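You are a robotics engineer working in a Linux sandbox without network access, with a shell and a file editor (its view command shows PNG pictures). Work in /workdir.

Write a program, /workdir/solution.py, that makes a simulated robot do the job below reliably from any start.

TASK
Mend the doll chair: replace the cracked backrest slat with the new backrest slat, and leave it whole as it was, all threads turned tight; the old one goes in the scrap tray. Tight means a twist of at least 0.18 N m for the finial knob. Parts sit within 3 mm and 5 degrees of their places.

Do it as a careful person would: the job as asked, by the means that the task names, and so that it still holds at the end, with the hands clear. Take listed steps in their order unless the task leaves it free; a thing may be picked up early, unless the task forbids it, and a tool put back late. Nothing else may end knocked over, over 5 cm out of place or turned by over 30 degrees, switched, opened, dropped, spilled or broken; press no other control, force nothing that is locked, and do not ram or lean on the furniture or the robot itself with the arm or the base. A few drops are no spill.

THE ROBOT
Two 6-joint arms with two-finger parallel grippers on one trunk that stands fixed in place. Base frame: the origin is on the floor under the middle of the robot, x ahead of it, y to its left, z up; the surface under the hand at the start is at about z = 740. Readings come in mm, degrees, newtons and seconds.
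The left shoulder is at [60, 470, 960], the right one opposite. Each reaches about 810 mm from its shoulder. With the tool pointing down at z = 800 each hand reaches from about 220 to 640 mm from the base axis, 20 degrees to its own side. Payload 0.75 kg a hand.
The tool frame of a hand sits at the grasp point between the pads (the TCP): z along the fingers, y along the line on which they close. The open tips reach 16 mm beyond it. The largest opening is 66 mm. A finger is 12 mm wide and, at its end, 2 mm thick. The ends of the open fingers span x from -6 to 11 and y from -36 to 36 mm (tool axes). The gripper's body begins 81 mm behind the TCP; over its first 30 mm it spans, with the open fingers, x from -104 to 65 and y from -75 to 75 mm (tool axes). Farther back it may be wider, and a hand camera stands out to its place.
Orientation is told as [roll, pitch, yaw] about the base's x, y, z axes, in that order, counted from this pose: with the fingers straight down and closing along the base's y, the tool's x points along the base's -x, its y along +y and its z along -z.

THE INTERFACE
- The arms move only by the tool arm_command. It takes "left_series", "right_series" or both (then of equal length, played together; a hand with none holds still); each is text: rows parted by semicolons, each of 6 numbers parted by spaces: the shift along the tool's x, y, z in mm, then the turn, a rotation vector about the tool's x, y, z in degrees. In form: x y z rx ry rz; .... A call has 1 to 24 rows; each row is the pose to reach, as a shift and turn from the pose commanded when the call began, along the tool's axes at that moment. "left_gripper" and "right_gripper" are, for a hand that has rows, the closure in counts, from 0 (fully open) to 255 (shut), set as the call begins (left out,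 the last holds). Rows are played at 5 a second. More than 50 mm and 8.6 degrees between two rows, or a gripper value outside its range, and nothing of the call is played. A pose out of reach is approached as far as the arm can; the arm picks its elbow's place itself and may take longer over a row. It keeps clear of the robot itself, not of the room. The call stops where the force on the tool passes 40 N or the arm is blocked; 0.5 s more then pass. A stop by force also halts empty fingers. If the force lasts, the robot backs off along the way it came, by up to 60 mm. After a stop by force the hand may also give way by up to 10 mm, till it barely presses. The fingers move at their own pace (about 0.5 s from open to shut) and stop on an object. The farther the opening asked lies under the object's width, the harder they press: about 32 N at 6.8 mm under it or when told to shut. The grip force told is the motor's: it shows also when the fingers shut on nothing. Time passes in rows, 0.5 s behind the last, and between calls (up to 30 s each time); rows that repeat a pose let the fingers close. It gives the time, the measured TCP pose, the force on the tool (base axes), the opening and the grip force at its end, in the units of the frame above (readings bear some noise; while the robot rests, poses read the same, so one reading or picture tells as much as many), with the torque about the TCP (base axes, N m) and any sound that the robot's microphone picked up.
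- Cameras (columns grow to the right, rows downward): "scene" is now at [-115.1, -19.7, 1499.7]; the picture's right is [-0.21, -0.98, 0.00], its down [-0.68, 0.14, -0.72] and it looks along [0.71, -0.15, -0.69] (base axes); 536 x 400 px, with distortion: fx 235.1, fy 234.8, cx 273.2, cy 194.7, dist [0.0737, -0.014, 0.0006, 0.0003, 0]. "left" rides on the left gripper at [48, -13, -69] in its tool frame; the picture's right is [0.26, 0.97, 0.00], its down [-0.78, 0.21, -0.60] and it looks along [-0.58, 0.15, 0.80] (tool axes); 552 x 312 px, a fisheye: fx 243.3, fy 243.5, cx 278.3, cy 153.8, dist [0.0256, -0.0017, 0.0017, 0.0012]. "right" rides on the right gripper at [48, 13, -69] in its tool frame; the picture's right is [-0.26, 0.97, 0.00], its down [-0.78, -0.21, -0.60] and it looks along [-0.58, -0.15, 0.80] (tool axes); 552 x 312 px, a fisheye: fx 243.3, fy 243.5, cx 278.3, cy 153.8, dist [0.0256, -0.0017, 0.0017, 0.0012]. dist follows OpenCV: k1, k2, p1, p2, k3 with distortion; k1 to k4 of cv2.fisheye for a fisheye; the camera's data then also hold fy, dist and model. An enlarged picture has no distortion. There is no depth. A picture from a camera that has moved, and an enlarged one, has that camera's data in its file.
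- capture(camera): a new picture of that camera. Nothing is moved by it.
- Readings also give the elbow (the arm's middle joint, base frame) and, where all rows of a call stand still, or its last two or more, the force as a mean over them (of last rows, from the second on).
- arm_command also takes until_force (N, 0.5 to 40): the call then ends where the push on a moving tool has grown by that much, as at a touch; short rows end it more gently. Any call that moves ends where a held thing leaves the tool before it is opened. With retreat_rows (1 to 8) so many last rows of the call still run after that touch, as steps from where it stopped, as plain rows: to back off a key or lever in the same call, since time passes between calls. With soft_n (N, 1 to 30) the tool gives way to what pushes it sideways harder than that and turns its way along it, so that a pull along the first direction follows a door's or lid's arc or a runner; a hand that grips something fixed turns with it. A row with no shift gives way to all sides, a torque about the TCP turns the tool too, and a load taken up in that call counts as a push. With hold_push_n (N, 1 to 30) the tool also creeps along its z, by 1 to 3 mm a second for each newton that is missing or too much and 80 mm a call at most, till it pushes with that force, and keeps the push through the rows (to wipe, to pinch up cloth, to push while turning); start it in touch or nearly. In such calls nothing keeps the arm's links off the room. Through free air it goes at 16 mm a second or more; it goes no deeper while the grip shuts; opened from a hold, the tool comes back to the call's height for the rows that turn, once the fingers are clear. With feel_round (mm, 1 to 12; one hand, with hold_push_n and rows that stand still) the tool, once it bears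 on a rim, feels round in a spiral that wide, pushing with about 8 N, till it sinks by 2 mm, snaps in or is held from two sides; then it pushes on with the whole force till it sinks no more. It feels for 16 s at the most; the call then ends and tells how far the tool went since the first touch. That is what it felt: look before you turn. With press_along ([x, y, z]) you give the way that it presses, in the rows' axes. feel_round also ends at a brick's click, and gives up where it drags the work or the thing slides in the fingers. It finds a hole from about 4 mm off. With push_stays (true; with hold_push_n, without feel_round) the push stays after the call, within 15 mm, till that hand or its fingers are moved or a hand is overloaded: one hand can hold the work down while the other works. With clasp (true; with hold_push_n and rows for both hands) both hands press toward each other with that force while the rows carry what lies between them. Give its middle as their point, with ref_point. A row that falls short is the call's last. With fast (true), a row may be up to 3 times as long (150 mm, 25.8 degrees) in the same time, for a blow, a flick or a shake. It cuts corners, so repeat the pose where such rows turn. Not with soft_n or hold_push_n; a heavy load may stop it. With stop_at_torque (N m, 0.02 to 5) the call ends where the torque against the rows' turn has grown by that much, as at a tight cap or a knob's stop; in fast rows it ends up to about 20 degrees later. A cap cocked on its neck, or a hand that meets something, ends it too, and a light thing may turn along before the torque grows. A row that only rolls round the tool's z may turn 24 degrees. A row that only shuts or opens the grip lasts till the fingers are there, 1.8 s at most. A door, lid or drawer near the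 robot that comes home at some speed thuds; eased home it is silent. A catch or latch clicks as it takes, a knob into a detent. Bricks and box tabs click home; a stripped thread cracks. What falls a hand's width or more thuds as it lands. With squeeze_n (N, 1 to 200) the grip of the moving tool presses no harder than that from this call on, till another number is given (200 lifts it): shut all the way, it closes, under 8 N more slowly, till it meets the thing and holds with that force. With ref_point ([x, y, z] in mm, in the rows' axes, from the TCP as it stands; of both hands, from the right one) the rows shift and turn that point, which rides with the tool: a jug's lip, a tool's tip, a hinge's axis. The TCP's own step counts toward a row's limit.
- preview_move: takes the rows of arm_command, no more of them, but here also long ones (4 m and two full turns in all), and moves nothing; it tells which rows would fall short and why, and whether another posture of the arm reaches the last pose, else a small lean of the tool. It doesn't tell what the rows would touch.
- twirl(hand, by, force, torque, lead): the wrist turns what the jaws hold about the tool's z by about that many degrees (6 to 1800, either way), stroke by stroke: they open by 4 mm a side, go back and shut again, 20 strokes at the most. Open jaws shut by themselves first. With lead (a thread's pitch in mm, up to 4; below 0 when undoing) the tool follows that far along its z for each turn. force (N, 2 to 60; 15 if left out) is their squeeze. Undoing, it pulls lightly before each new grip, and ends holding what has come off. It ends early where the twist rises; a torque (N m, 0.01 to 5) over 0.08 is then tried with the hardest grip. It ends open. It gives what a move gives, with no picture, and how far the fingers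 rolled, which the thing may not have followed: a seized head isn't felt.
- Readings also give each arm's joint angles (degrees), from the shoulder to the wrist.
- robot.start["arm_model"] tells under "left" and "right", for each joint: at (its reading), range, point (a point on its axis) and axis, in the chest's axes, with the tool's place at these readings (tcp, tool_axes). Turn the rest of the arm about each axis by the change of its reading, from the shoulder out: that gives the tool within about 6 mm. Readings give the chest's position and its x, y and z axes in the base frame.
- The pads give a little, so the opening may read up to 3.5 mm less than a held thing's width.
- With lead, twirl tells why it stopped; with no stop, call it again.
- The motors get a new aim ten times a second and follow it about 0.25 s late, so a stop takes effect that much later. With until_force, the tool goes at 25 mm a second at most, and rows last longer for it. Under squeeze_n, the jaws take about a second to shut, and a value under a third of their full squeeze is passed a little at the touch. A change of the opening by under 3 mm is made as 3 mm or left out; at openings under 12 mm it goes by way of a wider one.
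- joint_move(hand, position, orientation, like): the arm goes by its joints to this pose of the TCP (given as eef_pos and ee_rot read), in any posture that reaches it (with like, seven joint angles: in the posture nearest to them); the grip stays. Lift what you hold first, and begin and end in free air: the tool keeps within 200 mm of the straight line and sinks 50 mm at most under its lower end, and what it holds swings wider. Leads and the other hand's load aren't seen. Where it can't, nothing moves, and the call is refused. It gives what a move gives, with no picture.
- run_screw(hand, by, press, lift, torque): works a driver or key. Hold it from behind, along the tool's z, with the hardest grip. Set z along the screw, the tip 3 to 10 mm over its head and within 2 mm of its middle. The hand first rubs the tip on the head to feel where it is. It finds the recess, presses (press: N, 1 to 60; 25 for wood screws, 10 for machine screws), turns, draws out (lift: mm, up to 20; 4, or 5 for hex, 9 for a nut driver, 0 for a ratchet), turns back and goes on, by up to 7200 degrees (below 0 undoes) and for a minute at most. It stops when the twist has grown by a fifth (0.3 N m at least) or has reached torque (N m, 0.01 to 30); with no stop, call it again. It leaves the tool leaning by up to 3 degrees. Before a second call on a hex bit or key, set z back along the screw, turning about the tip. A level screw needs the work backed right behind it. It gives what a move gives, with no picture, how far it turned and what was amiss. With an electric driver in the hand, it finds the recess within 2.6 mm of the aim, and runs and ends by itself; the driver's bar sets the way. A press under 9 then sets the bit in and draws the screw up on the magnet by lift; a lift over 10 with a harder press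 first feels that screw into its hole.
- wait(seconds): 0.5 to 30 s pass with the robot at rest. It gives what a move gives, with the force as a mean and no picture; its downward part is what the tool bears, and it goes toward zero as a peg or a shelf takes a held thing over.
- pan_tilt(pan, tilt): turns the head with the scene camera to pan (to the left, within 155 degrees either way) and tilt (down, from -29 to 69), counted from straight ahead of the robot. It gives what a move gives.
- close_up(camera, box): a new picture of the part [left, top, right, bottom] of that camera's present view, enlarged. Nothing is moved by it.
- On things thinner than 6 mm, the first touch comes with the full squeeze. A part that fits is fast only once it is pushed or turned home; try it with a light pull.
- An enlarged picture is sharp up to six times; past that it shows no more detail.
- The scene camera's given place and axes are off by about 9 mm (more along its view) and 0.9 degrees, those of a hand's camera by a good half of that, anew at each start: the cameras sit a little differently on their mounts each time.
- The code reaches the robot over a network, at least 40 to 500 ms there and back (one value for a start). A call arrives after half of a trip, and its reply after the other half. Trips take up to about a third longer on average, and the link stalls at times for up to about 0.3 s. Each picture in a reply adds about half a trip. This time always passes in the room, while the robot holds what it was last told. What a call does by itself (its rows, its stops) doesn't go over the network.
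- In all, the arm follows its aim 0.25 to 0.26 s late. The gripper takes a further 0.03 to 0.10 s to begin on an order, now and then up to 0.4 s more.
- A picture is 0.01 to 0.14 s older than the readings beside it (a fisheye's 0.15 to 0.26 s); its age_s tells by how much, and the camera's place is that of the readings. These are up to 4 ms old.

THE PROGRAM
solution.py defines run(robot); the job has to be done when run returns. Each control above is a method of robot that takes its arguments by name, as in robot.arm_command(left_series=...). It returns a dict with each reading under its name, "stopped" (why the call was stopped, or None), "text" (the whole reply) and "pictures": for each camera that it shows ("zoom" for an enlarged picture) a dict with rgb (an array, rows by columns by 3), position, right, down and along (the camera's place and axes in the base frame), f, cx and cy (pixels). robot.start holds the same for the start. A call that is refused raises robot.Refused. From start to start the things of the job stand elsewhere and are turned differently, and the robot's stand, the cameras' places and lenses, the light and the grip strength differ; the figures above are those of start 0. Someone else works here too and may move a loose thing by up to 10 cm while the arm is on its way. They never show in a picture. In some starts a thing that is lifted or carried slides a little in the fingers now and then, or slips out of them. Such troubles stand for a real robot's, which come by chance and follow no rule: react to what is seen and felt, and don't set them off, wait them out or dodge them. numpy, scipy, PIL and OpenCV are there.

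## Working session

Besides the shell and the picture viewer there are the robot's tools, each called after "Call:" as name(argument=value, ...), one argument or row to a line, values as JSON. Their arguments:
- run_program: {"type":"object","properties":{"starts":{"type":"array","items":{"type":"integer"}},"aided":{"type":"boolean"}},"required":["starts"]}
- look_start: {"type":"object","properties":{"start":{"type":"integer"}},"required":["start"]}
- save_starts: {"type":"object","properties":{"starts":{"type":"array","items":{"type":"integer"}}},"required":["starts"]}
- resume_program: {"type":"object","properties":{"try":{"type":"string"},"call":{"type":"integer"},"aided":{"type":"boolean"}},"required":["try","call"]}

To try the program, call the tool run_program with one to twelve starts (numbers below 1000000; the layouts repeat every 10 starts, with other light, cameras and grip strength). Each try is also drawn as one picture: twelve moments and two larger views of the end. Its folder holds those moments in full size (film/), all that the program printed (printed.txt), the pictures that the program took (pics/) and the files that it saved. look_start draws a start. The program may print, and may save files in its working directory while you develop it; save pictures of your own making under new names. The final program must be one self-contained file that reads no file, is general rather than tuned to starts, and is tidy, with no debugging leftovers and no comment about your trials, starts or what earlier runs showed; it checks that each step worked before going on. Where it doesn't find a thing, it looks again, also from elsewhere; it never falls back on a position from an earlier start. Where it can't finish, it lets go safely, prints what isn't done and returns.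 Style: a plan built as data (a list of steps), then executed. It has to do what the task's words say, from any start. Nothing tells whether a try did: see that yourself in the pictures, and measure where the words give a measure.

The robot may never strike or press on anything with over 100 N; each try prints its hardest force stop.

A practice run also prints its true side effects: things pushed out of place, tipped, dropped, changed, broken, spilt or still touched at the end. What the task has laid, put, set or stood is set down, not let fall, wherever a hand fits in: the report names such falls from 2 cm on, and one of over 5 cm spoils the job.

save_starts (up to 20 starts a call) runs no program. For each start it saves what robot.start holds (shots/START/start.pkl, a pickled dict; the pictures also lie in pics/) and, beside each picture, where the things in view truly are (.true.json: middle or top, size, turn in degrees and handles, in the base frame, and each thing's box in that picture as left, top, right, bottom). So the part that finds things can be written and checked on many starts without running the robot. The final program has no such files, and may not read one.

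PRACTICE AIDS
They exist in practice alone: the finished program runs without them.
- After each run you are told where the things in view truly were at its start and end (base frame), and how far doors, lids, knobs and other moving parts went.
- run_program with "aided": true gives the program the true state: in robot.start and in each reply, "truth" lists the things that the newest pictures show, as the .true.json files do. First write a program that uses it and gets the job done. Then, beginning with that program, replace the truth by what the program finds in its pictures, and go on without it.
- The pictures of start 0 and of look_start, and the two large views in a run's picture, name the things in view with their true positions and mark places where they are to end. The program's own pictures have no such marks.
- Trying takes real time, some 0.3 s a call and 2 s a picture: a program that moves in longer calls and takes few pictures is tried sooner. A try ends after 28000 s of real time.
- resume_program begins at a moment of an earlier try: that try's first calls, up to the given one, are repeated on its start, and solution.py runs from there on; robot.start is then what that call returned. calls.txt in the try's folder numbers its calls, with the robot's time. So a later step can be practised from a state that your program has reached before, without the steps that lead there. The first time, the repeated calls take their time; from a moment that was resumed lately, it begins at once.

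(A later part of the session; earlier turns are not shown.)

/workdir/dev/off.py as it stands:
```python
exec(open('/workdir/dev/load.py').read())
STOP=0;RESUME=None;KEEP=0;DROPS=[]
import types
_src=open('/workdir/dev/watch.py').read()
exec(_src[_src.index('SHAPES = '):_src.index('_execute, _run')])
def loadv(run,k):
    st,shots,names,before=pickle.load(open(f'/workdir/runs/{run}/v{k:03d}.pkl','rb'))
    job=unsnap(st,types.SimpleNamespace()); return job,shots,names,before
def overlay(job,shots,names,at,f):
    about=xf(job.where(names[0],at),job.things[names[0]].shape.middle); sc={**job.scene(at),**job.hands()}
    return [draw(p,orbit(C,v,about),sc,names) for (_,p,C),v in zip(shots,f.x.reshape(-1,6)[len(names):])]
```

```bash
cd /workdir; sed -n 1,340p src/60_job*
```

```text
# ---------------------------------------------------------------- the steps of the job

KNOBS = {"left knob": -STUD_X, "right knob": STUD_X}
ASIDE = {"left": pose(DOWN, (300, 360, 1130)), "right": pose(DOWN, (370, -480, 1080))}
HEAD = (-20, 50)
WORK_AREA = np.array(list(product((230, 680), (-640, 100), (TABLE, TABLE + 200))))  # what the right arm reaches
MIDDLE = flat(430, -250, -90)
OVER_GRIP = 36.0  # with the tool this far over its grip, the fingertips clear any of the parts
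OVER_PLACE = 45.0  # a part this far over its place clears the tray's rim
SLIDES = [(0, 0, z, 0, turn, 0) for z, turn in ((0, 7), (0, -7), (-7, 0), (0, 16), (0, -16), (-7, 10), (-7, -10), (0, 28), (0, -28))]
RAISED = [(0, 0, z, 0, 0, 0) for z in (-5, 5, 12, 20)]

# The left camera faces the backrest from over the seat; the left fingers press on the seat. In the chair's frame.
WATCH = pose(rot((-121, 0, 0)), (0, -260, 300))
STEADY = [pose(rz(90) @ rot((0, -lean, 0)) @ rz(180) @ DOWN, (x, -112, 134))
          for x, lean in ((0, 40), (15, 46), (30, 50), (45, 52))]

TURN_HEIGHT = RAIL_TOP + 29  # of the tool, while it turns a knob
TURN_OPENING = 38
FULL_THREAD = 360 * THREAD / PITCH  # degrees from free to snug
SNUG, TIGHT, AIM_TORQUE = 0.14, 0.28, 0.33  # readings in N m, with the wrist's friction; a twist of 0.18 is asked


class Job(Bench):
    """Each step first looks how things stand, so that it can be taken up again after trouble."""

    def __init__(self, robot):
        super().__init__(robot)
        self.seats = {"cracked slat": shift(z=LOWER_SLOT), "sound slat": shift(z=UPPER_SLOT), "rail": shift(z=POST_TOP),
                      **{name: shift(x, 0, RAIL_TOP) for name, x in KNOBS.items()}}
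        self.things["chair"] = Thing(CHAIR, "table", MIDDLE)
        for name, seat in self.seats.items():
            self.things[name] = Thing(KNOB if name in KNOBS else RAIL if name == "rail" else SLAT, "chair", seat)
        for name in KNOBS:
            self.things[name].at = self.seats[name] @ pose(rz(KNOB.period / 2))
        self.left_task = self.home = None
        self.to_park = [*KNOBS, "rail", "sound slat"]
        self.screwed = dict.fromkeys(KNOBS, FULL_THREAD)

    # ------------------------------------------------------------ finding things

    def overview(self):
        return self.shot("scene", WORK_AREA, 0)

    def vantage(self, T):
        """The tool pose from which the right camera has a free view of a thing gripped at T."""
        return self.right.overhead(T @ se3((22, 0, 0, 0, 11, 0)))

    def surroundings(self, name, radius):
        far = radius + self.things[name].shape.size[0] / 2
        return self.where(name)[:3, 3] + list(product((-far, far), (-far, far), (0, 40)))

    def find(self, name):
        """Seeks a thing all over the table: with the head camera, then with the hand's from several places."""
        self.right.travel(ASIDE["right"])
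        middle = self.standing(MIDDLE)
        if self.search(self.overview(), name, middle, 380):
            return
        for bearing, yaw in ((-5, 0), (20, 0), (40, 20), (40, 80), (15, -90)):
            place = self.right.shoulder + rz(bearing) @ (340, 0, TRAVEL - self.right.shoulder[2] + 20)
            self.right.travel(pose(rz(yaw) @ DOWN, place))
            ahead = self.standing(self.right.pose @ shift(x=-120))
            if self.search(self.shot("right", xf(ahead, list(product((-200, 200), (-250, 250), [0])))), name, ahead, 260):
                return
        raise Trouble(f"the {name} is nowhere to be seen")

    def sight(self, name, tool):
        """Looks from above for a thing on the table, and seeks it if it is gone. tool() tells where it is worked on."""
        for _ in range(2):
            self.right.travel(self.vantage(tool()))
            shot, last = self.shot("right", self.surroundings(name, 90)), self.standing(self.where(name))
            if self.search(shot, name, last, 15, 15) or self.search(shot, name, last, 140):
                return
            self.find(name)
        raise Trouble(f"the hand's camera does not recognise the {name}")

    def confirm(self, name):
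        """Measures a thing on the table from close by."""
        thing, last = self.things[name], self.where(name)
        if not (self.look([name], ["right"], xf(last, thing.shape.corners))
                or self.search(self.shot("right", self.surroundings(name, 25)), name, last, 25, 15)):
            raise Trouble(f"the {name} is not where it should be")

    def take_stock(self):
        """Notes what has been moved on the table since it was last seen."""
        shot = self.overview()
        for name in self.resting_on("table"):
            last = self.standing(self.where(name))
            if name not in ("chair", "cracked slat", *KNOBS) and not self.search(shot, name, last, 15, 10):
                self.search(shot, name, last, 140)

    def cameras(self):
        return ("right", "scene", "left") if self.left_task == "watch" else ("right", "scene")

    def measure(self, name, alternatives=(), need=CONFIRMED):
        """Measures the chair and a part on it or held over it. Returns the part's pose in the chair's frame."""
        thing, believed = self.things[name], self.things[name].at
        for again in (False, True):
            if again:
                last = self.standing(self.where("chair"))
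                self.search(self.shot("scene", xf(last, CHAIR.corners), 12), "chair", last, 15, 10)
            points = np.vstack([xf(self.where("chair"), BACKREST), xf(self.where(name), thing.shape.corners)])
            seen = self.look(["chair", name], self.cameras(), points, alternatives, need)
            at = inv(self.where("chair")) @ self.where(name) @ thing.shape.frame
            if seen and at[2, 3] > self.seats[name][2, 3] - 4:
                return at
            thing.at = believed
        raise Trouble(f"the chair or the {name} is not where it should be")

    def measure_chair(self):
        """Measures the whole chair. From above it shows mostly its rail, which is then screwed down."""
        self.measure("rail")
        self.things["rail"].at = self.seats["rail"]

    def ends(self, name):
        """The ends of a part's foot, or of the chair's top."""
        half = self.things[name].shape.whole.size[0] / 2 * (name not in KNOBS)
        return [(-half, 0, 0), (half, 0, 0)] if name != "chair" else [(-60, 0, 230), (60, 0, 230)]

    def misplacement(self, name, at, seat):
        """How far the foot of a part lies across the chair, along it and above it from a seat, at worst."""
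        miss = xf(at, self.ends(name)) - xf(seat, self.ends(name))
        return np.abs(miss[:, 1]).max(), np.abs(miss[:, 0]).max(), miss[:, 2].max()

    # ------------------------------------------------------------ getting ready

    def survey(self):
        self.left.move(ASIDE["left"], opening=66)
        self.turn_head(*HEAD)
        self.find("chair")

    def learn_arm(self):
        """Looks at the chair from several sides, to learn how the right arm's readings err."""
        arm, sightings = self.right, []
        for aside, pitch, roll, opening in ((-45, 10, 0, 66), (-25, 25, 12, 50), (0, 30, -15, 50), (15, 10, 15, 50),
                                            (50, 20, -12, 66), (75, 10, 10, 40), (15, 15, -10, 66)):
            W = self.where("chair")
            for lean, far in product((0, 12), range(280, 420, 15)):
                R = rz(arm.bearing(W) + aside) @ rot((0, -pitch - lean, 0)) @ DOWN @ rot((roll, 0, 0))
                T = pose(R, xf(W, CHAIR_CENTRE) - R @ xf(arm.mount, far * unit(np.array([0, -0.15, 1]))))
                if T[2, 3] > TRAVEL and arm.reaches(T):
                    arm.travel(T, opening)
                    sighting = self.sight_chair("right", 8)
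                    if sighting:
                        sightings.append((*sighting, arm.q, arm.reading("opening")))
                    break
        if len(sightings) < 4:
            self.find("chair")
            raise Trouble("the hand's camera did not recognise the chair often enough")
        self.calibrate(sightings)

    def take_inventory(self):
        self.right.travel(ASIDE["right"], 66)
        self.align_head()
        shot = self.shot("scene", xf(self.where("chair"), BACKREST))
        if self.darkness(shot, "sound slat") > self.darkness(shot, "cracked slat") + 0.05:
            self.seats["sound slat"], self.seats["cracked slat"] = shift(z=LOWER_SLOT), shift(z=UPPER_SLOT)
            for name in ("sound slat", "cracked slat"):
                self.things[name].at = self.seats[name]
            self.to_park.remove("sound slat")
        self.seats["new slat"] = self.seats["cracked slat"]
        for name, shape in (("tray", TRAY), ("new slat", SLAT)):
            self.things[name] = Thing(shape, "lost", MIDDLE)
            self.find(name)
        self.right.travel(ASIDE["right"])
        self.map_table(self.overview()[1])

    # ------------------------------------------------------------ the left hand

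    @staticmethod
    def way_off_seat(T):
        return shift(z=30) @ T, shift(z=70) @ T @ shift(z=-60)

    def left_off_seat(self):
        if self.left_task == "steady":
            self.left.resync()
            self.left.move(*self.way_off_seat(self.left.goal), step=20)
            self.left_task = None

    def left_aside(self):
        self.left_off_seat()
        self.left.move(shift(z=60) @ self.left.goal if self.left_task else ASIDE["left"], ASIDE["left"], opening=66)
        self.left_task = None

    def watch(self):
        """Brings the left camera in front of the backrest, and learns from the chair where it truly is."""
        if self.left_task == "watch":
            return
        arm = self.left
        self.left_off_seat()
        arm.move(inv(self.left_fix) @ self.where("chair") @ WATCH @ inv(arm.mount), opening=66)
        sighting = self.sight_chair("left", 12)
        if not sighting:
            raise Trouble("the left camera does not recognise the chair")
        self.left_fix = self.where("chair") @ sighting[1] @ inv(arm.pose @ arm.mount)
        self.left_task = "watch"

    def steady(self):
        """Holds the chair down by its seat, so that it does not turn with a knob."""
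        if self.left_task == "steady":
            return
        self.watch()
        arm, poses = self.left, [inv(self.left_fix) @ self.where("chair") @ T for T in STEADY]
        T = next((T for T in poses if arm.reaches(shift(z=50) @ T, *self.way_off_seat(T))), poses[-1])
        arm.move(*self.way_off_seat(T)[::-1], T, step=25, opening=0)
        self.left_task = "steady"
        down = [float(v) for v in -arm.commanded[2, :3]]
        arm.send(np.zeros((12, 6)), hold_push_n=22, push_stays=True, press_along=down)

    # ------------------------------------------------------------ room for things

    def hand_room(self, G, obstacles):
        """The free space round the hand at G; negative where it does not fit or is out of reach."""
        if not self.right.reaches(G, shift(z=OVER_GRIP + 10) @ G):
            return -100.0
        points = xf(G, HAND.skin)
        return min(clearance(points, obstacles), self.margin("room", points) - 15)

    def best_turn(self, shape, T, obstacles, enough=20):
        """Of the poses that look like T, the nearest at which the hand has room enough, with that room."""
        turns = sorted(np.arange(0, 360, shape.period), key=lambda turn: abs(wrap(turn)))
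        options = [(T @ pose(rz(turn))) for turn in turns]
        rooms = [min(self.hand_room(option @ shape.grip, obstacles), enough) for option in options]
        return options[int(np.argmax(rooms))], max(rooms)

    def parking(self, name):
        """A free spot for a part, far from the chair. The larger parts that are yet to come have first choice."""
        obstacles, chair = self.obstacles(self.others(name)), self.where("chair")[:2, 3]
        steps = np.arange(-520, 521, 15)
        spots = [self.right.shoulder[:2] + d for d in product(steps, steps) if 270 < np.hypot(*d) < 520]
        spots = sorted((spot for spot in spots if self.margin("table", spot[None]) > 25),
                       key=lambda spot: -np.linalg.norm(spot - chair))
        coming = [other for other in self.to_park if self.things[other].on == "chair" and other != name]
        for part in sorted([name] + coming, key=lambda other: -self.things[other].shape.size[0]):
            shape, best = self.things[part].shape, (-np.inf, None)
            for yaw, spot in product((180, 90, 270), spots):
                T = flat(*spot, yaw, self.floor)
                points = xf(T, shape.skin)
                room = min(self.margin("table", points) - 15, self.margin("room", xf(T @ shape.grip, HAND.skin)) - 35)
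                if room > best[0]:
                    room = min(room, clearance(points, obstacles) - 35)
                if room > best[0]:
                    best = max(best, (min(room, self.hand_room(T @ shape.grip, obstacles) - 20), T), key=lambda b: b[0])
                if best[0] >= 0:
                    break
            if part == name:
                if best[0] < -12:
                    raise Trouble(f"there is no room on the table for the {name}")
                return best[1]
            obstacles.append((shape, best[1]))

    def chair_room(self, T):
        points = xf(T, CHAIR.skin[CHAIR.skin[:, 2] < 60])
        return min(clearance(points, self.obstacles(self.others("chair"))), self.margin("table", points))

    def work_place(self):
        """A pose of the chair with both knobs in easy reach of the right hand and the seat toward the left one."""
        best = (-np.inf, None)
        for far, bearing, yaw in product((-15, 0, 15), (-5, 0, 5, 10), (-15, 0, 15)):
            x, y, _ = self.right.shoulder + rz(45 + bearing) @ (455 + far, 0, 0)
            T = flat(x, y, 165 + yaw, self.floor)
            chair = self.obstacles(self.with_riders("chair"), {"chair": T})
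            rooms = [self.best_turn(SLAT, self.where(name), chair)[1] for name in ("new slat", "tray")]
            score = min(self.chair_room(T), *rooms) - 0.1 * abs(far) - 0.5 * abs(bearing) - 0.2 * abs(yaw)
            tops = [T @ shift(x, 0, 280) @ KNOB.grip for x in KNOBS.values()]
            if score > best[0] and self.right.reaches(*tops) and self.left.reaches(T @ STEADY[0], T @ WATCH @ inv(self.left.mount)):
                best = (score, T)
        if best[1] is None:
            raise Trouble("there is no place at which both hands reach the chair")
        return best[1]

    def chair_grip(self, places, rolls=(0,)):
        """A grip on the top rail at which the arm reaches the chair at all the places, and the same grip leant
        toward the seat as far as the first place asks. None where there is no such grip."""
        for elbow, roll, pitch in product((40, 28), rolls, (6, 12, 18)):
            grip, leant = (CHAIR.grip @ pose(rot((lean, 0, 0)) @ rot((0, -pitch, 0))) for lean in (0, roll))
            tools = [places[0] @ leant] + [T @ grip for T in places[1:]]
            joints = [self.right.angles(shift(z=OVER_GRIP + 4) @ T) for T in tools]
            if all(q is not None and q[2] > elbow for q in joints):
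                return grip, leant
        return None

    def route(self, goal, grip, leant):
        """A pose by way of which the chair's legs pass the things on the table and its rim."""
        start, best = self.where("chair"), (np.inf, None)

        def way(*poses):
            return [between(A, B, u) for A, B in zip(poses, poses[1:]) for u in np.linspace(0.15, 1, 6)]

        for part, turned, x, y in product((0.5, 1), (0.2, 0.5, 0.8), (0, 30, 60), (-30, 0, 30)):
            via = pose(between(start, goal, turned)[:3, :3], between(start, goal, part)[:3, 3] + (x, y, 0))
            cost = sum(max(0, 20 - self.chair_room(T)) ** 2 for T in way(start, via, goal))
            cost += gap(start, via)[0] + gap(via, goal)[0]
            tools = [shift(z=36) @ T for T in way(start @ leant, via @ grip, goal @ grip)]
            if cost < best[0] and self.right.reaches(*tools):
                best = (cost, via)
        if best[1] is None:
            raise Trouble("the chair cannot be carried within the arm's reach")
        return best[1]

    # ------------------------------------------------------------ taking and leaving

    def settle(self, name, T, grip, within):
        """Brings the tool to rest at T, judged by the ends of the thing that it has or is to have at `grip`."""
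        self.right.settle(T, xf(inv(grip) @ self.things[name].shape.frame, self.ends(name)), within)

    def enclose(self, name, grip):
        """Brings the open fingers round a thing. grip() tells the tool's pose in the thing's frame."""
        arm, thing = self.right, self.things[name]
        arm.travel(shift(z=OVER_GRIP + 4) @ self.where(name) @ grip(), thing.shape.width + 18)
        if thing.on == "chair":
            self.measure(name, RAISED)
        elif name == "chair":
            self.measure_chair()
        else:
            self.confirm(name)
        within = 3 if thing.on == "table" and thing.shape in (CHAIR, RAIL, SLAT) else 1.3
        self.settle(name, shift(z=OVER_GRIP) @ upright(self.where(name)) @ grip(), grip(), within)
        arm.sink(OVER_GRIP, 4)

    def holds(self, name):
        return abs(self.right.reading("opening") - self.things[name].shape.width) < 4.5

    def close_on(self, name):
        self.right.grip(0)
        if not self.holds(name):
            raise Trouble(f"the fingers did not close on the {name}")

    def release(self, name, on, T):
        """Opens, and draws back till the fingers are clear."""
        arm, thing = self.right, self.things[name]
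        arm.grip(thing.shape.width + (10 if is_level(arm.goal) else 18))
        if on == "chair":
            thing.shape = thing.shape.whole
        self.note(name, on, T)
        arm.move(arm.goal @ shift(z=-OVER_GRIP - 8), step=8)

    def pick(self, name):
        """Takes a part off the chair or the table. One that was laid aside is taken the same way round if it can be."""
        thing = self.things[name]
```

```bash
cd /workdir; sed -n 340,660p src/60_job*; cat src/70_plan.py
```

```text
        thing = self.things[name]

        def tool():
            enough = 6 if name in ("rail", "sound slat") else 20
            thing.at, _ = self.best_turn(thing.shape, upright(thing.at), self.obstacles(self.others(name)), enough)
            return thing.at @ thing.shape.grip

        if thing.on == "hand":
            return
        if thing.on == "chair":
            self.watch()
        else:
            self.sight(name, tool)
            tool()
        self.enclose(name, lambda: thing.shape.grip)
        self.close_on(name)
        self.lift(name)

    def lift(self, name):
        """Raises the gripped part, and makes sure that the chair has not come along."""
        arm, thing = self.right, self.things[name]
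        was, gripped = (thing.on, thing.at), arm.goal
        rise = 25 if thing.on == "table" else max(STUD_TIP + 16 - thing.at[2, 3], 22)
        self.note(name, "hand", self.where(name))
        thing.at[1, 3] = 0
        arm.move(shift(z=rise) @ gripped, step=4)
        if was[0] == "chair":
            try:
                free = self.measure(name, SLIDES)[2, 3] > STUD_TIP + 2
            except Trouble:
                free = self.look(["chair"], ["scene"], xf(self.where("chair"), CHAIR.corners)) and name not in KNOBS
            if not free:
                arm.move(gripped, step=4)
                thing.on, thing.at = was
                raise Trouble(f"the {name} does not come off")

    def lay(self, name, T):
        """Sets the held part down at T."""
        arm, thing = self.right, self.things[name]
        arm.travel(shift(z=OVER_PLACE) @ T @ thing.shape.grip)
        if not self.holds(name):
            raise Trouble(f"the {name} has left the fingers")
        self.look([name], ["right", "scene"], xf(self.where(name), thing.shape.corners), SLIDES)
        self.settle(name, shift(z=10) @ T @ inv(thing.at), inv(thing.at), 4)
        arm.sink(12, 2)
        self.release(name, "table", self.standing(self.where(name), T[2, 3] - self.floor))
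        self.confirm(name)

    # ------------------------------------------------------------ taking the chair apart

    def carry_chair(self, goal):
        arm, chair = self.right, self.things["chair"]
        far, angle = gap(chair.at, goal)
        if far < 12 and angle < 8:
            return
        grips = self.chair_grip([chair.at, goal], (0, 4, 8, 12))
        if not grips:
            raise Trouble("the chair is out of reach")
        grip, leant = grips
        self.enclose("chair", lambda: leant)
        via = self.route(goal, grip, leant)
        self.close_on("chair")
        self.home = chair.at if self.home is None else self.home
        chair.on, chair.at = "hand", inv(grip)
        arm.move(shift(z=32) @ arm.goal, step=6)
        arm.move(shift(z=32) @ via @ grip, shift(z=32) @ goal @ grip, step=12, turn=5)
        arm.move(goal @ grip, step=4)
        self.release("chair", "table", self.standing(self.where("chair")))
        self.measure_chair()

    def bring_chair(self):
        self.carry_chair(self.work_place())

    def grip_knob(self, name):
        """Brings the open fingers round a knob on its stud, square to two of its flats."""
        thing = self.things[name]

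        def grip():
            square = np.round(-yaw_of(thing.at) / KNOB.period) * KNOB.period
            return pose(rz(square) @ KNOB.grip[:3, :3], (0, 0, TURN_HEIGHT - thing.at[2, 3]))

        self.enclose(name, grip)
        self.right.ease()

    def wrist_room(self, way):
        """How far the wrist can roll that way, in whole flats of a knob."""
        return KNOB.period * np.floor((self.right.limits[5, 1] - 6 - way * self.right.q[5]) / KNOB.period)

    def wind_back(self, name, way):
        """Opens and rolls back as far as the wrist goes. Where the knob is then seen off the wrist's axis, as when
        the chair has crept, the hand is centred on it anew."""
        for anew in (False, True):
            if self.right.roll(-way * self.wrist_room(-way), wait=2, opening=TURN_OPENING):
                raise Trouble(f"the open hand was stopped at the {name}")
            if anew or self.centred(name):
                return
            self.release_knob(name)
            self.grip_knob(name)

    def centred(self, name):
        self.note_knob(name)
        self.things[name].at[:2, 3] = (inv(self.where("chair")) @ self.right.pose)[:2, 3]
        seen = self.look([name], ["right"], xf(self.where(name), KNOB.corners))
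        return seen and np.linalg.norm(xf(inv(self.right.pose) @ self.where(name), KNOB.middle)[:2]) < 3

    def turn_knob(self, name, by, step=FAST_ROLL, wait=0):
        """Turns the knob; `wait` still rows let the fingers shut first."""
        if self.right.roll(by, step, wait, opening=0) or not self.holds(name):
            raise Trouble(f"the {name} does not turn with the fingers")
        self.screwed[name] += by

    def stroke(self, name, way, most):
        """Takes a new grip on the knob, and turns it by at most so many degrees."""
        self.wind_back(name, way)
        self.turn_knob(name, way * min(self.wrist_room(way), KNOB.period * np.floor(most / KNOB.period)), wait=3)

    def note_knob(self, name):
        """Notes that a knob has turned with the fingers, and has gone along its thread."""
        height = RAIL_TOP + THREAD * np.clip(1 - self.screwed[name] / FULL_THREAD, 0, 1)
        turn = yaw_of(inv(self.where("chair")) @ self.right.pose @ inv(KNOB.grip))
        self.things[name].on, self.things[name].at = "chair", flat(KNOBS[name], 0, turn, height)

    def release_knob(self, name):
        self.note_knob(name)
        self.release(name, "chair", self.where(name))

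    def unscrew(self, name):
        """Ends with the knob lifted off its stud. The thread is to end in the middle of the last stroke, so that the
        fingers never open on a loose knob."""
        if self.things[name].on != "chair":
            return
        self.steady()
        self.grip_knob(name)
        while self.screwed[name] > 200:
            self.stroke(name, -1, self.screwed[name] - 134)
        self.stroke(name, -1, 360)
        self.note_knob(name)
        self.lift(name)

    def park(self, name):
        self.pick(name)
        self.take_stock()
        self.lay(name, self.parking(name))

    def scrap(self, name):
        thing = self.things[name]

        def place():
            middle = self.standing(self.where("tray"), TRAY_FLOOR)
            return self.best_turn(thing.shape, middle, self.obstacles(self.with_riders("chair")))[0]

        self.pick(name)
        self.sight("tray", lambda: place() @ thing.shape.grip)
        self.right.travel(shift(z=OVER_PLACE) @ place() @ thing.shape.grip)
        if not self.look(["tray"], ["right", "scene"], xf(self.where("tray"), TRAY.corners)):
            raise Trouble("the tray is not where it was seen")
        self.lay(name, place())
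        if (np.abs(xf(inv(self.where("tray")) @ self.where(name), thing.shape.corners)) > TRAY.size / 2)[:, :2].any():
            raise Trouble(f"the {name} is not in the tray")

    # ------------------------------------------------------------ putting it together

    def seated(self, name, rest):
        across, along, above = self.misplacement(name, self.measure(name, RAISED), rest)
        return across < 4 and along < 2.5 and above < (2.5 if name in KNOBS else 1.5)

    def mount(self, name):
        """Lowers a part into its grooves or onto its studs. A knob's thread is also started, unless the knob was
        found lying: such a part is brought with the fingers level, from behind."""
        arm, thing = self.right, self.things[name]
        rest = self.seats[name] @ shift(z=THREAD * (name in KNOBS))
        self.watch()
        if thing.on == "chair" and self.seated(name, rest):
            return
        self.pick(name)
        height = self.enter(name, rest)
        if name in KNOBS:
            self.screwed[name] = 0.0
        else:
            room = 8 if name == "rail" and is_level(arm.goal) else 0  # for the finger under it
            arm.sink(height - rest[2, 3] + 2 - room, 4)
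        if name in KNOBS and not is_level(arm.goal):
            self.steady()
            self.turn_knob(name, self.wrist_room(1), 12)
            self.stroke(name, 1, 360)
            self.release_knob(name)
        else:
            self.release(name, "chair", self.where("chair") @ rest)
        if is_level(arm.goal):
            arm.travel(shift(z=OVER_GRIP + 4) @ self.where(name) @ thing.shape.grip)
        if not self.seated(name, rest):
            raise Trouble(f"the {name} is not seated")

    def enter(self, name, rest):
        """Aligns the held part over its seat by eye, and sinks it till it has entered. Returns how low it was sent."""
        arm, thing = self.right, self.things[name]
        slat = thing.shape.whole is SLAT
        mouth = POST_TOP if slat else STUD_TIP
        inside = max(mouth - 9, rest[2, 3] - 2)

        def place(height):
            return shift(z=height - rest[2, 3]) @ rest

        def tool(height, grip):
            return upright(self.where("chair") @ place(height)) @ inv(thing.shape.frame) @ grip

        def misplacement():
            across, along, above = self.misplacement(name, self.measure(name, SLIDES), place(mouth))
            return max(across, along / 2 if slat else along), above

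        arm.travel(tool(STUD_TIP + 26, thing.shape.grip))
        if is_level(arm.goal):
            self.calibrate_here()
        self.measure(name, SLIDES)
        for attempt in range(7):
            self.settle(name, tool(STUD_TIP + 8, inv(thing.at)), inv(thing.at), 0.8)
            arm.sink(STUD_TIP + 4 - mouth)
            if misplacement()[0] < 1.2 + 0.15 * attempt:
                arm.sink(mouth + 4 - inside)
                aside, above = misplacement()
                if (aside < 1.6 and above < 0.5) if name in KNOBS else (aside < 3 and above < -1.5):
                    return inside
            arm.move(shift(z=tool(STUD_TIP + 10, inv(thing.at))[2, 3] - arm.goal[2, 3]) @ arm.goal, step=8)
        raise Trouble(f"the {name} did not enter")

    def twist(self):
        return float(abs(self.right.read[:3, 2] @ self.right.reading("torque")))

    def tighten(self, name):
        """Runs a knob down nearly to the end of its thread, and then turns it by small steps till the twist is there."""
        if self.things[name].on != "chair":
            self.mount(name)
        self.steady()
        self.grip_knob(name)
        while FULL_THREAD - self.screwed[name] > 134:
            self.stroke(name, 1, FULL_THREAD - self.screwed[name] - 89)
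        twists = [SNUG, SNUG]
        while np.mean(twists[-2:]) < AIM_TORQUE and self.screwed[name] < FULL_THREAD + 900 and len(twists) < 90:
            regrip = len(twists) == 2 or self.right.q[5] > self.right.limits[5, 1] - 26
            if regrip:
                self.wind_back(name, 1)
            by = 15 if max(twists[-2:]) < SNUG else 3 if twists[-1] < AIM_TORQUE - 0.03 else 1.5
            self.turn_knob(name, by, 8, 3 * regrip)
            twists.append(self.twist())
        self.release_knob(name)
        self.watch()
        above = self.misplacement(name, self.measure(name, RAISED), self.seats[name])[2]
        if np.mean(twists[-2:]) < TIGHT or above > 1.8:
            raise Trouble(f"the {name} is not tight")

    def return_chair(self):
        """Puts the chair where it stood, or as near to that as the reach and the things on the table allow."""
        self.clear_hands()
        if self.home is None:
            return
        self.take_stock()
        places = [shift(x, y) @ self.home for x, y in product(range(-30, 31, 10), repeat=2) if np.hypot(x, y) < 33]
        places.sort(key=lambda T: 0.05 * gap(T, self.home)[0] - min(self.chair_room(T), 5))
        self.carry_chair(next((T for T in places if self.chair_grip([T, self.where("chair")])), places[0]))

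    def clear_hands(self):
        self.left_aside()
        self.right.travel(ASIDE["right"], None if self.resting_on("hand") else 66)

    # ------------------------------------------------------------ trouble

    def retreat(self):
        """Gets the right hand into free air: with a part if it still has one, but without the chair."""
        arm = self.right
        arm.resync()
        for name in self.resting_on("hand"):
            if name == "chair" and self.holds(name):
                arm.move(self.standing(self.where(name)) @ inv(self.things[name].at), step=4)
            if name == "chair" or not self.holds(name):
                self.note(name, "table" if name == "chair" else "lost", self.standing(self.where(name)))
        if not self.resting_on("hand"):
            arm.grip(min(arm.reading("opening") + 14, 66))
            arm.move(arm.goal @ shift(z=-OVER_GRIP * is_level(arm.goal)), step=8)
        arm.move(arm.way_in(arm.goal)[-1], step=10)

    def recover(self, part=None):
        """After trouble: clears the hands, and sees where the chair and the part in question are."""
        self.retreat()
        self.clear_hands()
        if not self.maps:
            return
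        last = self.standing(self.where("chair"))
        if not self.search(self.overview(), "chair", last, 15, 10):
            self.find("chair")
        if part and self.things[part].on in ("chair", "lost"):
            self.account_for(part)

    def account_for(self, name):
        """Looks if a part is at its seat on the chair. If not, it is lost."""
        thing, seat, last = self.things[name], self.seats[name], self.standing(self.where(name))
        if not any(self.seats[other] is seat for other in self.resting_on("chair") if other != name):
            self.watch()
            self.right.travel(self.vantage(self.where("chair") @ seat @ thing.shape.whole.grip))
            self.things[name] = Thing(thing.shape.whole, "chair", thing.at if thing.on == "chair" else seat)
            try:
                self.measure(name, RAISED, RECOGNISED)
                return
            except Trouble:
                pass
        self.things[name] = Thing(thing.shape, "lost", last)

    def give_up(self):
        """Sets down what the hand holds, and clears the hands."""
        self.retreat()
        for name in self.resting_on("hand"):
            self.lay(name, self.parking(name))
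        self.clear_hands()
# ---------------------------------------------------------------- the plan
# A step is what it does in words, the Job's method that does it, and that method's arguments.

PREPARATION = [("find the chair", Job.survey),
               ("learn how the right arm's readings err", Job.learn_arm),
               ("find the cracked slat, the new slat and the scrap tray", Job.take_inventory)]


def repair_plan(parts):
    """The steps of the repair; `parts` are those that lie over the cracked slat, from the top down."""
    plan = [("turn the chair toward both hands", Job.bring_chair)]
    for part in parts:
        if part in KNOBS:
            plan.append((f"unscrew the {part}", Job.unscrew, part))
        plan.append((f"lay the {part} aside", Job.park, part))
    plan += [("put the cracked slat in the scrap tray", Job.scrap, "cracked slat"),
             ("fit the new slat", Job.mount, "new slat")]
    for part in reversed(parts):
        plan.append((f"put the {part} back", Job.mount, part))
        if part in KNOBS:
            plan.append((f"tighten the {part}", Job.tighten, part))
    return plan + [("put the chair back where it stood", Job.return_chair), ("clear the hands", Job.clear_hands)]


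def attempt(job, words, method, *arguments):
    """Tells if the method went through without trouble."""
    try:
        method(job, *arguments)
        return True
    except (Trouble, job.robot.Refused) as trouble:
        print(f"could not {words}: {trouble}")
        return False


def execute(job, plan, attempts=4):
    """Returns the steps that are left undone."""
    for index, (words, method, *arguments) in enumerate(plan):
        for _ in range(attempts):
            if attempt(job, words, method, *arguments):
                print("done:", words)
                break
            attempt(job, "see how things stand", Job.recover, *arguments)
        else:
            return plan[index:]
    return []


def run(robot):
    job = Job(robot)
    undone = execute(job, PREPARATION)
    plan = repair_plan(job.to_park)
    undone = undone + plan if undone else execute(job, plan)
    if undone:
        attempt(job, "let go safely", Job.give_up)
    for words, *_ in undone:
        print("not done:", words)
```

```bash
cd /workdir; cat dev/sub.py; cat dev/sum.sh; cat dev/stats.py | head -60; awk 'length>120 {print FILENAME": "FNR": "length}' src/*.py; cat dev/g5.py
```

```text
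def sub(f,*pairs):
    f='/workdir/'+f; s=open(f).read()
    for a,b in pairs:
        assert s.count(a)==1,(a,s.count(a)); s=s.replace(a,b)
    open(f,'w').write(s)
def cut(f,a,b,new):
    f='/workdir/'+f; s=open(f).read(); assert s.count(a)==1,(a,s.count(a)); i=s.index(a); j=s.index(b,i+1) if b else len(s)
    open(f,'w').write(s[:i]+new+s[j:])
#!/bin/bash
# sum.sh RUN : one line per run with step times and troubles
for d in /workdir/runs/$1_start*; do echo "--- $(basename $d): $(grep -o '== step [0-9]* call [0-9]* t [0-9]*' $d/dev.txt | awk '{printf "%s@%s ", $3,$5; t=$7} END {print "t=" t}')"; grep -o "could not.*\|not done.*\|heard: [a-z ]*\|STOP.\{70\}\|^[A-Za-z.0-9]*[eE]rror.*" $d/dev.txt | cut -c1-140; done
import re,glob,collections,sys,pickle,numpy as np
np.set_printoptions(precision=2,suppress=True,linewidth=170)
D=collections.defaultdict(list)
for f in sorted(sum((glob.glob(f'/workdir/runs/{r}_start*/dev.txt') for r in sys.argv[1:]),[])):
    run=f.split('/')[-2]; txt=open(f).read()
    for l in txt.split('\n'):
        m=re.search(r'sight (\w+) (\S+)',l)
        if m: D['sight '+m.group(1)].append((0 if m.group(2)=='None' else float(m.group(2)),run))
        m=re.search(r'v(\d+) c\d+ t\d+ (\S+) (ok) \| (.*)',l)
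        if not m: continue
        for p in m.group(4).split(' | '):
            name=re.match(r'([a-z ]+?) [rsl]\d',p)
            if not name: continue
            t=np.array(re.findall(r'[rsl](\d+)/(\d+)',p),float).sum(0); cams=''.join(re.findall(r'([rsl])\d+/\d+',p))
            D[f'{m.group(2)} {name.group(1).split()[-1]} {cams}'].append((round(t[0]/t[1],2),run+':'+m.group(1)))
    tw=re.findall(r'r[\d.]+:T(\S+) r[\d.]+:T(\S+) +sight',txt)
    try:
        L=pickle.load(open(f.replace('dev.txt','log.pkl'),'rb'))
        F=max((np.linalg.norm(r['right_ft_force']),n) for n,_,_,r in L if 'right_ft_force' in r); G=max((np.linalg.norm(r['left_ft_force']),n) for n,_,_,r in L if 'left_ft_force' in r)
    except Exception: F=G=(0,0)
    print(run,'twists',[f'{a}/{b}' for a,b in tw],'settles',len(re.findall('settle',txt)),'Fmax R %.0f@%d L %.0f@%d'%(*F,*G))
for k,v in sorted(D.items()):
    v.sort(); print(k,len(v),'med',v[len(v)//2][0],' '.join(f'{a}@{b[4:].replace("start","")}' for a,b in v[:3]))
src/30_vision.py: 276: 123
src/50_bench.py: 158: 123
src/50_bench.py: 186: 121
src/50_bench.py: 216: 122
src/50_bench.py: 258: 121
src/50_bench.py: 267: 129
src/60_job.py: 10: 133
src/60_job.py: 63: 122
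src/60_job.py: 266: 132
src/60_job.py: 569: 121
exec(open('/workdir/dev/off.py').read())
for s in (20,21,22,23):
    job=unsnap(pickle.load(open(f'/workdir/runs/025_start{s}/step03.pkl','rb')),types.SimpleNamespace())
    t=time.time(); W=job.where('chair'); goal=job.work_place()
    for W2 in (W, flat(453,-55,-67,job.floor), flat(463,-45,-67,job.floor), flat(484,-94,-89,job.floor)):
        job.things['chair'].at=W2
        g=job.chair_grip([W2,goal],(0,4,8,12))
        if not g: print('none'); continue
        try: via=job.route(goal,*g)
        except Trouble as e: via=None
        places = [shift(x, y) @ W2 for x, y in product(range(-30, 31, 10), repeat=2) if np.hypot(x, y) < 33]
        places.sort(key=lambda T: 0.05 * gap(T, W2)[0] - min(job.chair_room(T), 5))
        back=next((T for T in places if job.chair_grip([T, goal])),None)
        print(s,W2[:2,3],six(inv(CHAIR.grip)@g[1])[3:], via is not None and via[:2,3], back is not None and back[:2,3]-W2[:2,3], round(time.time()-t,1))
```

```bash
cd /workdir; cat dev/dbg.py dev/watch.py; ls runs | tail -20
```

```text
import pickle, time
from PIL import Image
np.set_printoptions(precision=2, suppress=True, linewidth=160)
def draw(pic, C, scene, names, k=1):
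    im = cv2.resize(pic['rgb'], None, fx=k, fy=k, interpolation=cv2.INTER_CUBIC) if k != 1 else pic['rgb'].copy()
    im = np.ascontiguousarray(im)
    for n in names:
        L = Outline(pic, C, scene, n, 4.0 / k)
        if not len(L.P): continue
        L.seek(3); good = (np.abs(L.miss(C, scene)) < 1.2) & (L.trust > .2)
        for u, g in zip(L.uv, good):
            u = np.round((u + 0.5) * k - 0.5).astype(int); im[u[1]:u[1]+2, u[0]:u[0]+2] = (0, 255, 0) if g else (255, 0, 255)
    return im
def truth(r, name):
    t = r['truth']; t = t['things'] if isinstance(t, dict) else t
    return [x for x in t if x['name'] == name]
def slim(p): return {k: v for k, v in p.items() if isinstance(k, str) and k not in ('features', 'colour')}
def sheet(rows,name):
    R=[]
    for r in rows:
        h=max(i.shape[0] for i in r); R.append(np.hstack([np.pad(i,((0,h-i.shape[0]),(0,4),(0,0))) for i in r]))
    w=max(i.shape[1] for i in R); Image.fromarray(np.vstack([np.pad(i,((0,4),(0,w-i.shape[1]),(0,0))) for i in R])).save(name)


# ======== development wrapper: logs, overlays, snapshots, resume
import os, sys, traceback
class Tape:
    def __init__(s, robot, n=0): s.r, s.n, s.start, s.log = robot, n, robot.start, []; s.Refused = robot.Refused; s.t = 0; s.truth = None
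    def __getattr__(s, name):
        if name.startswith('__'): raise AttributeError(name)
        def call(**kw):
            r = getattr(s.r, name)(**kw); s.n += 1; s.t = r.get('time', s.t); s.truth = r.get('truth', s.truth)
            s.log.append((s.n, name, kw, {k: v for k, v in r.items() if k not in ('pictures', 'text')}))
            extra = r.get('text', '').split('head pan')[-1][22:].strip() if name == 'arm_command' else ''
            extra = '' if 'stops so far' in extra and not r.get('stopped') and 'sound' not in extra else extra
            if r.get('stopped') or extra: print('   [call', s.n, 't', s.t, 'STOP' if r.get('stopped') else '', r.get('stopped') or '', extra.replace('\n', ' | ')[:160], ']')
            return r
        return call
_cnt = [0]; _last = {}
_fit = Bench.fit
def fit_(self, shots, names, first=None, *a, **k):
    at, f = _fit(self, shots, names, first, *a, **k)
    sc = min(f.agreement(n) for n in names)
    if sc >= _last.get('score', -1): _last.update(shape=self.things[names[-1]].shape, score=sc, shots=shots, names=names, at=at, fit=f)
    return at, f
Bench.fit = fit_
def _report(self, tag, ok, before, force=False):
    if 'fit' not in _last: print('   ', tag, ok, 'no guesses'); return
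    shots, names, at, f = (_last[k] for k in ('shots', 'names', 'at', 'fit'))
    th = self.things[names[-1]]; keep, th.shape = th.shape, _last['shape']; keep_on = th.on; th.on = 'table' if th.on == 'lost' else th.on; tag += 'L' * (th.shape is not th.shape.whole)
    about = xf(self.where(names[0], at), self.things[names[0]].shape.middle); sc = {**self.scene(at), **self.hands()}
    _cnt[0] += 1; cams = f.x.reshape(-1, 6)[len(names):]
    ims = [cv2.resize(draw(p, orbit(C, v, about), sc, names), None, fx=.8, fy=.8, interpolation=cv2.INTER_AREA) for (_, p, C), v in zip(shots, cams)]
    Image.fromarray(np.hstack([np.pad(i, ((0, max(j.shape[0] for j in ims) - i.shape[0]), (0, 2), (0, 0))) for i in ims])).save(f'v{_cnt[0]:03d}.jpg', quality=88)
    if not ok or KEEP: pickle.dump((snap(self), [(c, slim(p), C) for c, p, C in shots], names, before), open(f'v{_cnt[0]:03d}.pkl', 'wb'))
    s = f'    v{_cnt[0]:03d} c{self.robot.n} t{self.robot.t:.0f} {tag} {"ok" if ok else "FAIL"}'
    for n in names:
        s += f' | {n} ' + ','.join(f'{c[0]}{t[0]:.0f}/{t[1]:.0f}' for (i, m), t in f.tally.items() if m == n for c in [shots[i][0]]) + f' d{six(inv(before[n]) @ at[n]).round(1)}'
    if len(names) == 1 and th.on == 'chair': s += f' ecc{xf(inv(self.right.pose) @ self.where(names[0], at), KNOB.middle).round(1)}'
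    if len(names) > 1: s += f' rel{six(inv(self.where("chair", at)) @ self.where(names[-1], at) @ th.shape.frame).round(1)}'
    th.shape = keep; th.on = keep_on; print(s.replace('  ', ' ').replace('[ ', '['))
_look, _search = Bench.look, Bench.search
def look_(self, names, *a, **k):
    _last.clear(); before = {n: self.things[n].at for n in names}; ok = _look(self, names, *a, **k); _report(self, 'look', ok, before); return ok
def search_(self, shot, name, near, radius, *a, **k):
    _last.clear(); before = {name: self.things[name].at}; ok = _search(self, shot, name, near, radius, *a, **k)
    if ok: _last.clear(); self.fit([shot], [name], None, (3,))
    if not ok or radius > 20 or shot[0] != 'scene': _report(self, f'search{radius}', ok, before)
    return ok
Bench.look, Bench.search = look_, search_
_sight = Bench.sight_chair
def sight_(self, camera, doubt):
    r = _sight(self, camera, doubt); print('    sight', camera, r and round(r[2].agreement(), 2)); return r
Bench.sight_chair = sight_
_cal = Bench.calibrate
def cal_(self, s):
    _cal(self, s); a = self.right
    print('    cal', a.offsets, six(inv(a.given_mount) @ a.mount), 'floor', round(self.floor, 1), 'res', np.array([gap(self.where('chair'), a.chain(q + a.offsets)[0] @ a.mount @ inv(C) @ shift(*CHAIR_CENTRE) @ shift(*-CHAIR_CENTRE))[1] for _, C, _, q, _ in s]))
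Bench.calibrate = cal_
_settle, _sink, _roll, _play = Arm.settle, Arm.sink, Arm.roll, Arm.play
def werr(a): return np.r_[a.pose[:3, 3] - a.goal[:3, 3], rotvec(a.pose[:3, :3] @ a.goal[:3, :3].T)].round(1)
def settle_(self, T, *a):
    n = self.robot.n; _settle(self, T, *a); print('     settle', self.robot.n - n, werr(self), end=';')
def sink_(self, *a):
    _sink(self, *a); print('     sink', werr(self), 'F', self.reading('ft_force'))
def roll_(self, by, *a, **k):
    r = _roll(self, by, *a, **k)
    if k.get('opening') == 0: print(f' r{by:.0f}:T{self.reading("torque")[2]}' + f',o{self.reading("opening")}' * bool(abs(by) > 20), end='')
    return r
Arm.settle, Arm.sink, Arm.roll = settle_, sink_, roll_
SHAPES = dict(CHAIR=CHAIR, RAIL=RAIL, SLAT=SLAT, KNOB=KNOB, TRAY=TRAY, LRAIL=RAIL.stances[1], LSLAT=SLAT.stances[1], LKNOB=KNOB.stances[1])
def snap(job):
    def arm(a): return {k: ({x: y for x, y in v.items() if x != 'pictures'} if k == 'reply' else slim(v) if k == 'lens' else v) for k, v in vars(a).items() if k != 'robot'}
    st = {k: v for k, v in vars(job).items() if k not in ('robot', 'left', 'right', 'things')}
    st['lenses'] = {k: slim(v) for k, v in job.lenses.items()}
    st['arms'] = arm(job.left), arm(job.right); st['n'] = job.robot.n
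    st['things'] = {n: ([k for k, s in SHAPES.items() if s is t.shape][0], t.on, t.at, {k: v for k, v in vars(t).items() if k not in ('shape', 'on', 'at')}) for n, t in job.things.items()}
    return st
def unsnap(st, robot):
    job = Job.__new__(Job); st = dict(st); job.robot = robot; robot.n = st.pop('n'); arms = []
    for d in st.pop('arms'):
        a = Arm.__new__(Arm); a.__dict__.update(d); a.robot = robot; arms.append(a)
        a.__dict__.setdefault('side', np.zeros(6)); a.__dict__.setdefault('usual_offsets', a.offsets)
    job.left, job.right = arms; job.things = {}
    for n, (s, on, at, more) in st.pop('things').items(): job.things[n] = Thing(SHAPES[s], on, at); job.things[n].__dict__.update(more)
    job.screwed = dict.fromkeys(KNOBS, FULL_THREAD); job.__dict__.update(st); job.left.mount = job.left.given_mount; return job
_execute, _run = execute, run
_travel = Arm.travel; _job = [None]
def travel_(self, T, *a, **k):
    job = _job[0]; held = job.resting_on('hand') if job and self.hand == 'right' else []
    for d in list(DROPS):
        step, frac, tilt, low = d
        if held and _k[0] + 1 == step and not is_level(self.goal) and (frac < 0 or self.goal[2, 3] < 1040):
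            DROPS.remove(d); A = self.overhead(self.goal); B = self.way_in(T)[0]
            P = A.copy(); P[:3, 3] += abs(frac) * (B[:3, 3] - A[:3, 3]); P[2, 3] -= low
            self.move(A, P, step=30)
            if tilt:
                try: self.move(P @ pose(rot((tilt, 0, 0))))
                except Trouble: self.move(P @ pose(rot((-tilt, 0, 0))))
            self.send(np.zeros((3, 6)), self.reading('opening') + 12); self.send(np.zeros((4, 6)), 0); self.move(P)
            print('   DEV DROP', held, 'at', P[:3, 3].round()); raise Trouble('dev drop')
    return _travel(self, T, *a, **k)
Arm.travel = travel_
_k = [0]
def execute(job, plan, *a):
    _job[0] = job
    def wrapped(method):
        def f(job, *args):
            method(job, *args); _k[0] += 1
            pickle.dump(snap(job), open(f'step{_k[0]:02d}.pkl', 'wb')); print(f'\n== step {_k[0]} call {job.robot.n} t {job.robot.t:.0f} real {time.time() - T0:.0f}', end=' ')
            if _k[0] == STOP: raise SystemExit
        return f
    return _execute(job, [(w, wrapped(m), *r) for w, m, *r in plan], *a)
T0 = time.time()
def run(robot):
    tape = Tape(robot); out = sys.stdout; sys.stdout = open('dev.txt', 'w', buffering=1)
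    try:
        if not RESUME: return _run(tape)
        job = unsnap(pickle.load(open(f'/workdir/runs/{RESUME[0]}/step{RESUME[1]:02d}.pkl', 'rb')), tape); _k[0] = RESUME[1]
        print('left undone', [w for w, *_ in execute(job, (PREPARATION + repair_plan(job.to_park))[RESUME[1]:])])
    except SystemExit: pass
    except Exception: traceback.print_exc(file=sys.stdout)
    finally: pickle.dump(tape.log, open('log.pkl', 'wb')); sys.stdout = out; print('steps', _k[0])
028_start25
028_start26
028_start27
029_start26
030_start26
031_start26
032_start26
033_start26
034_start30
034_start31
034_start32
034_start33
034_start34
034_start35
034_start36
034_start37
034_start38
034_start39
034_start44
034_start45
```

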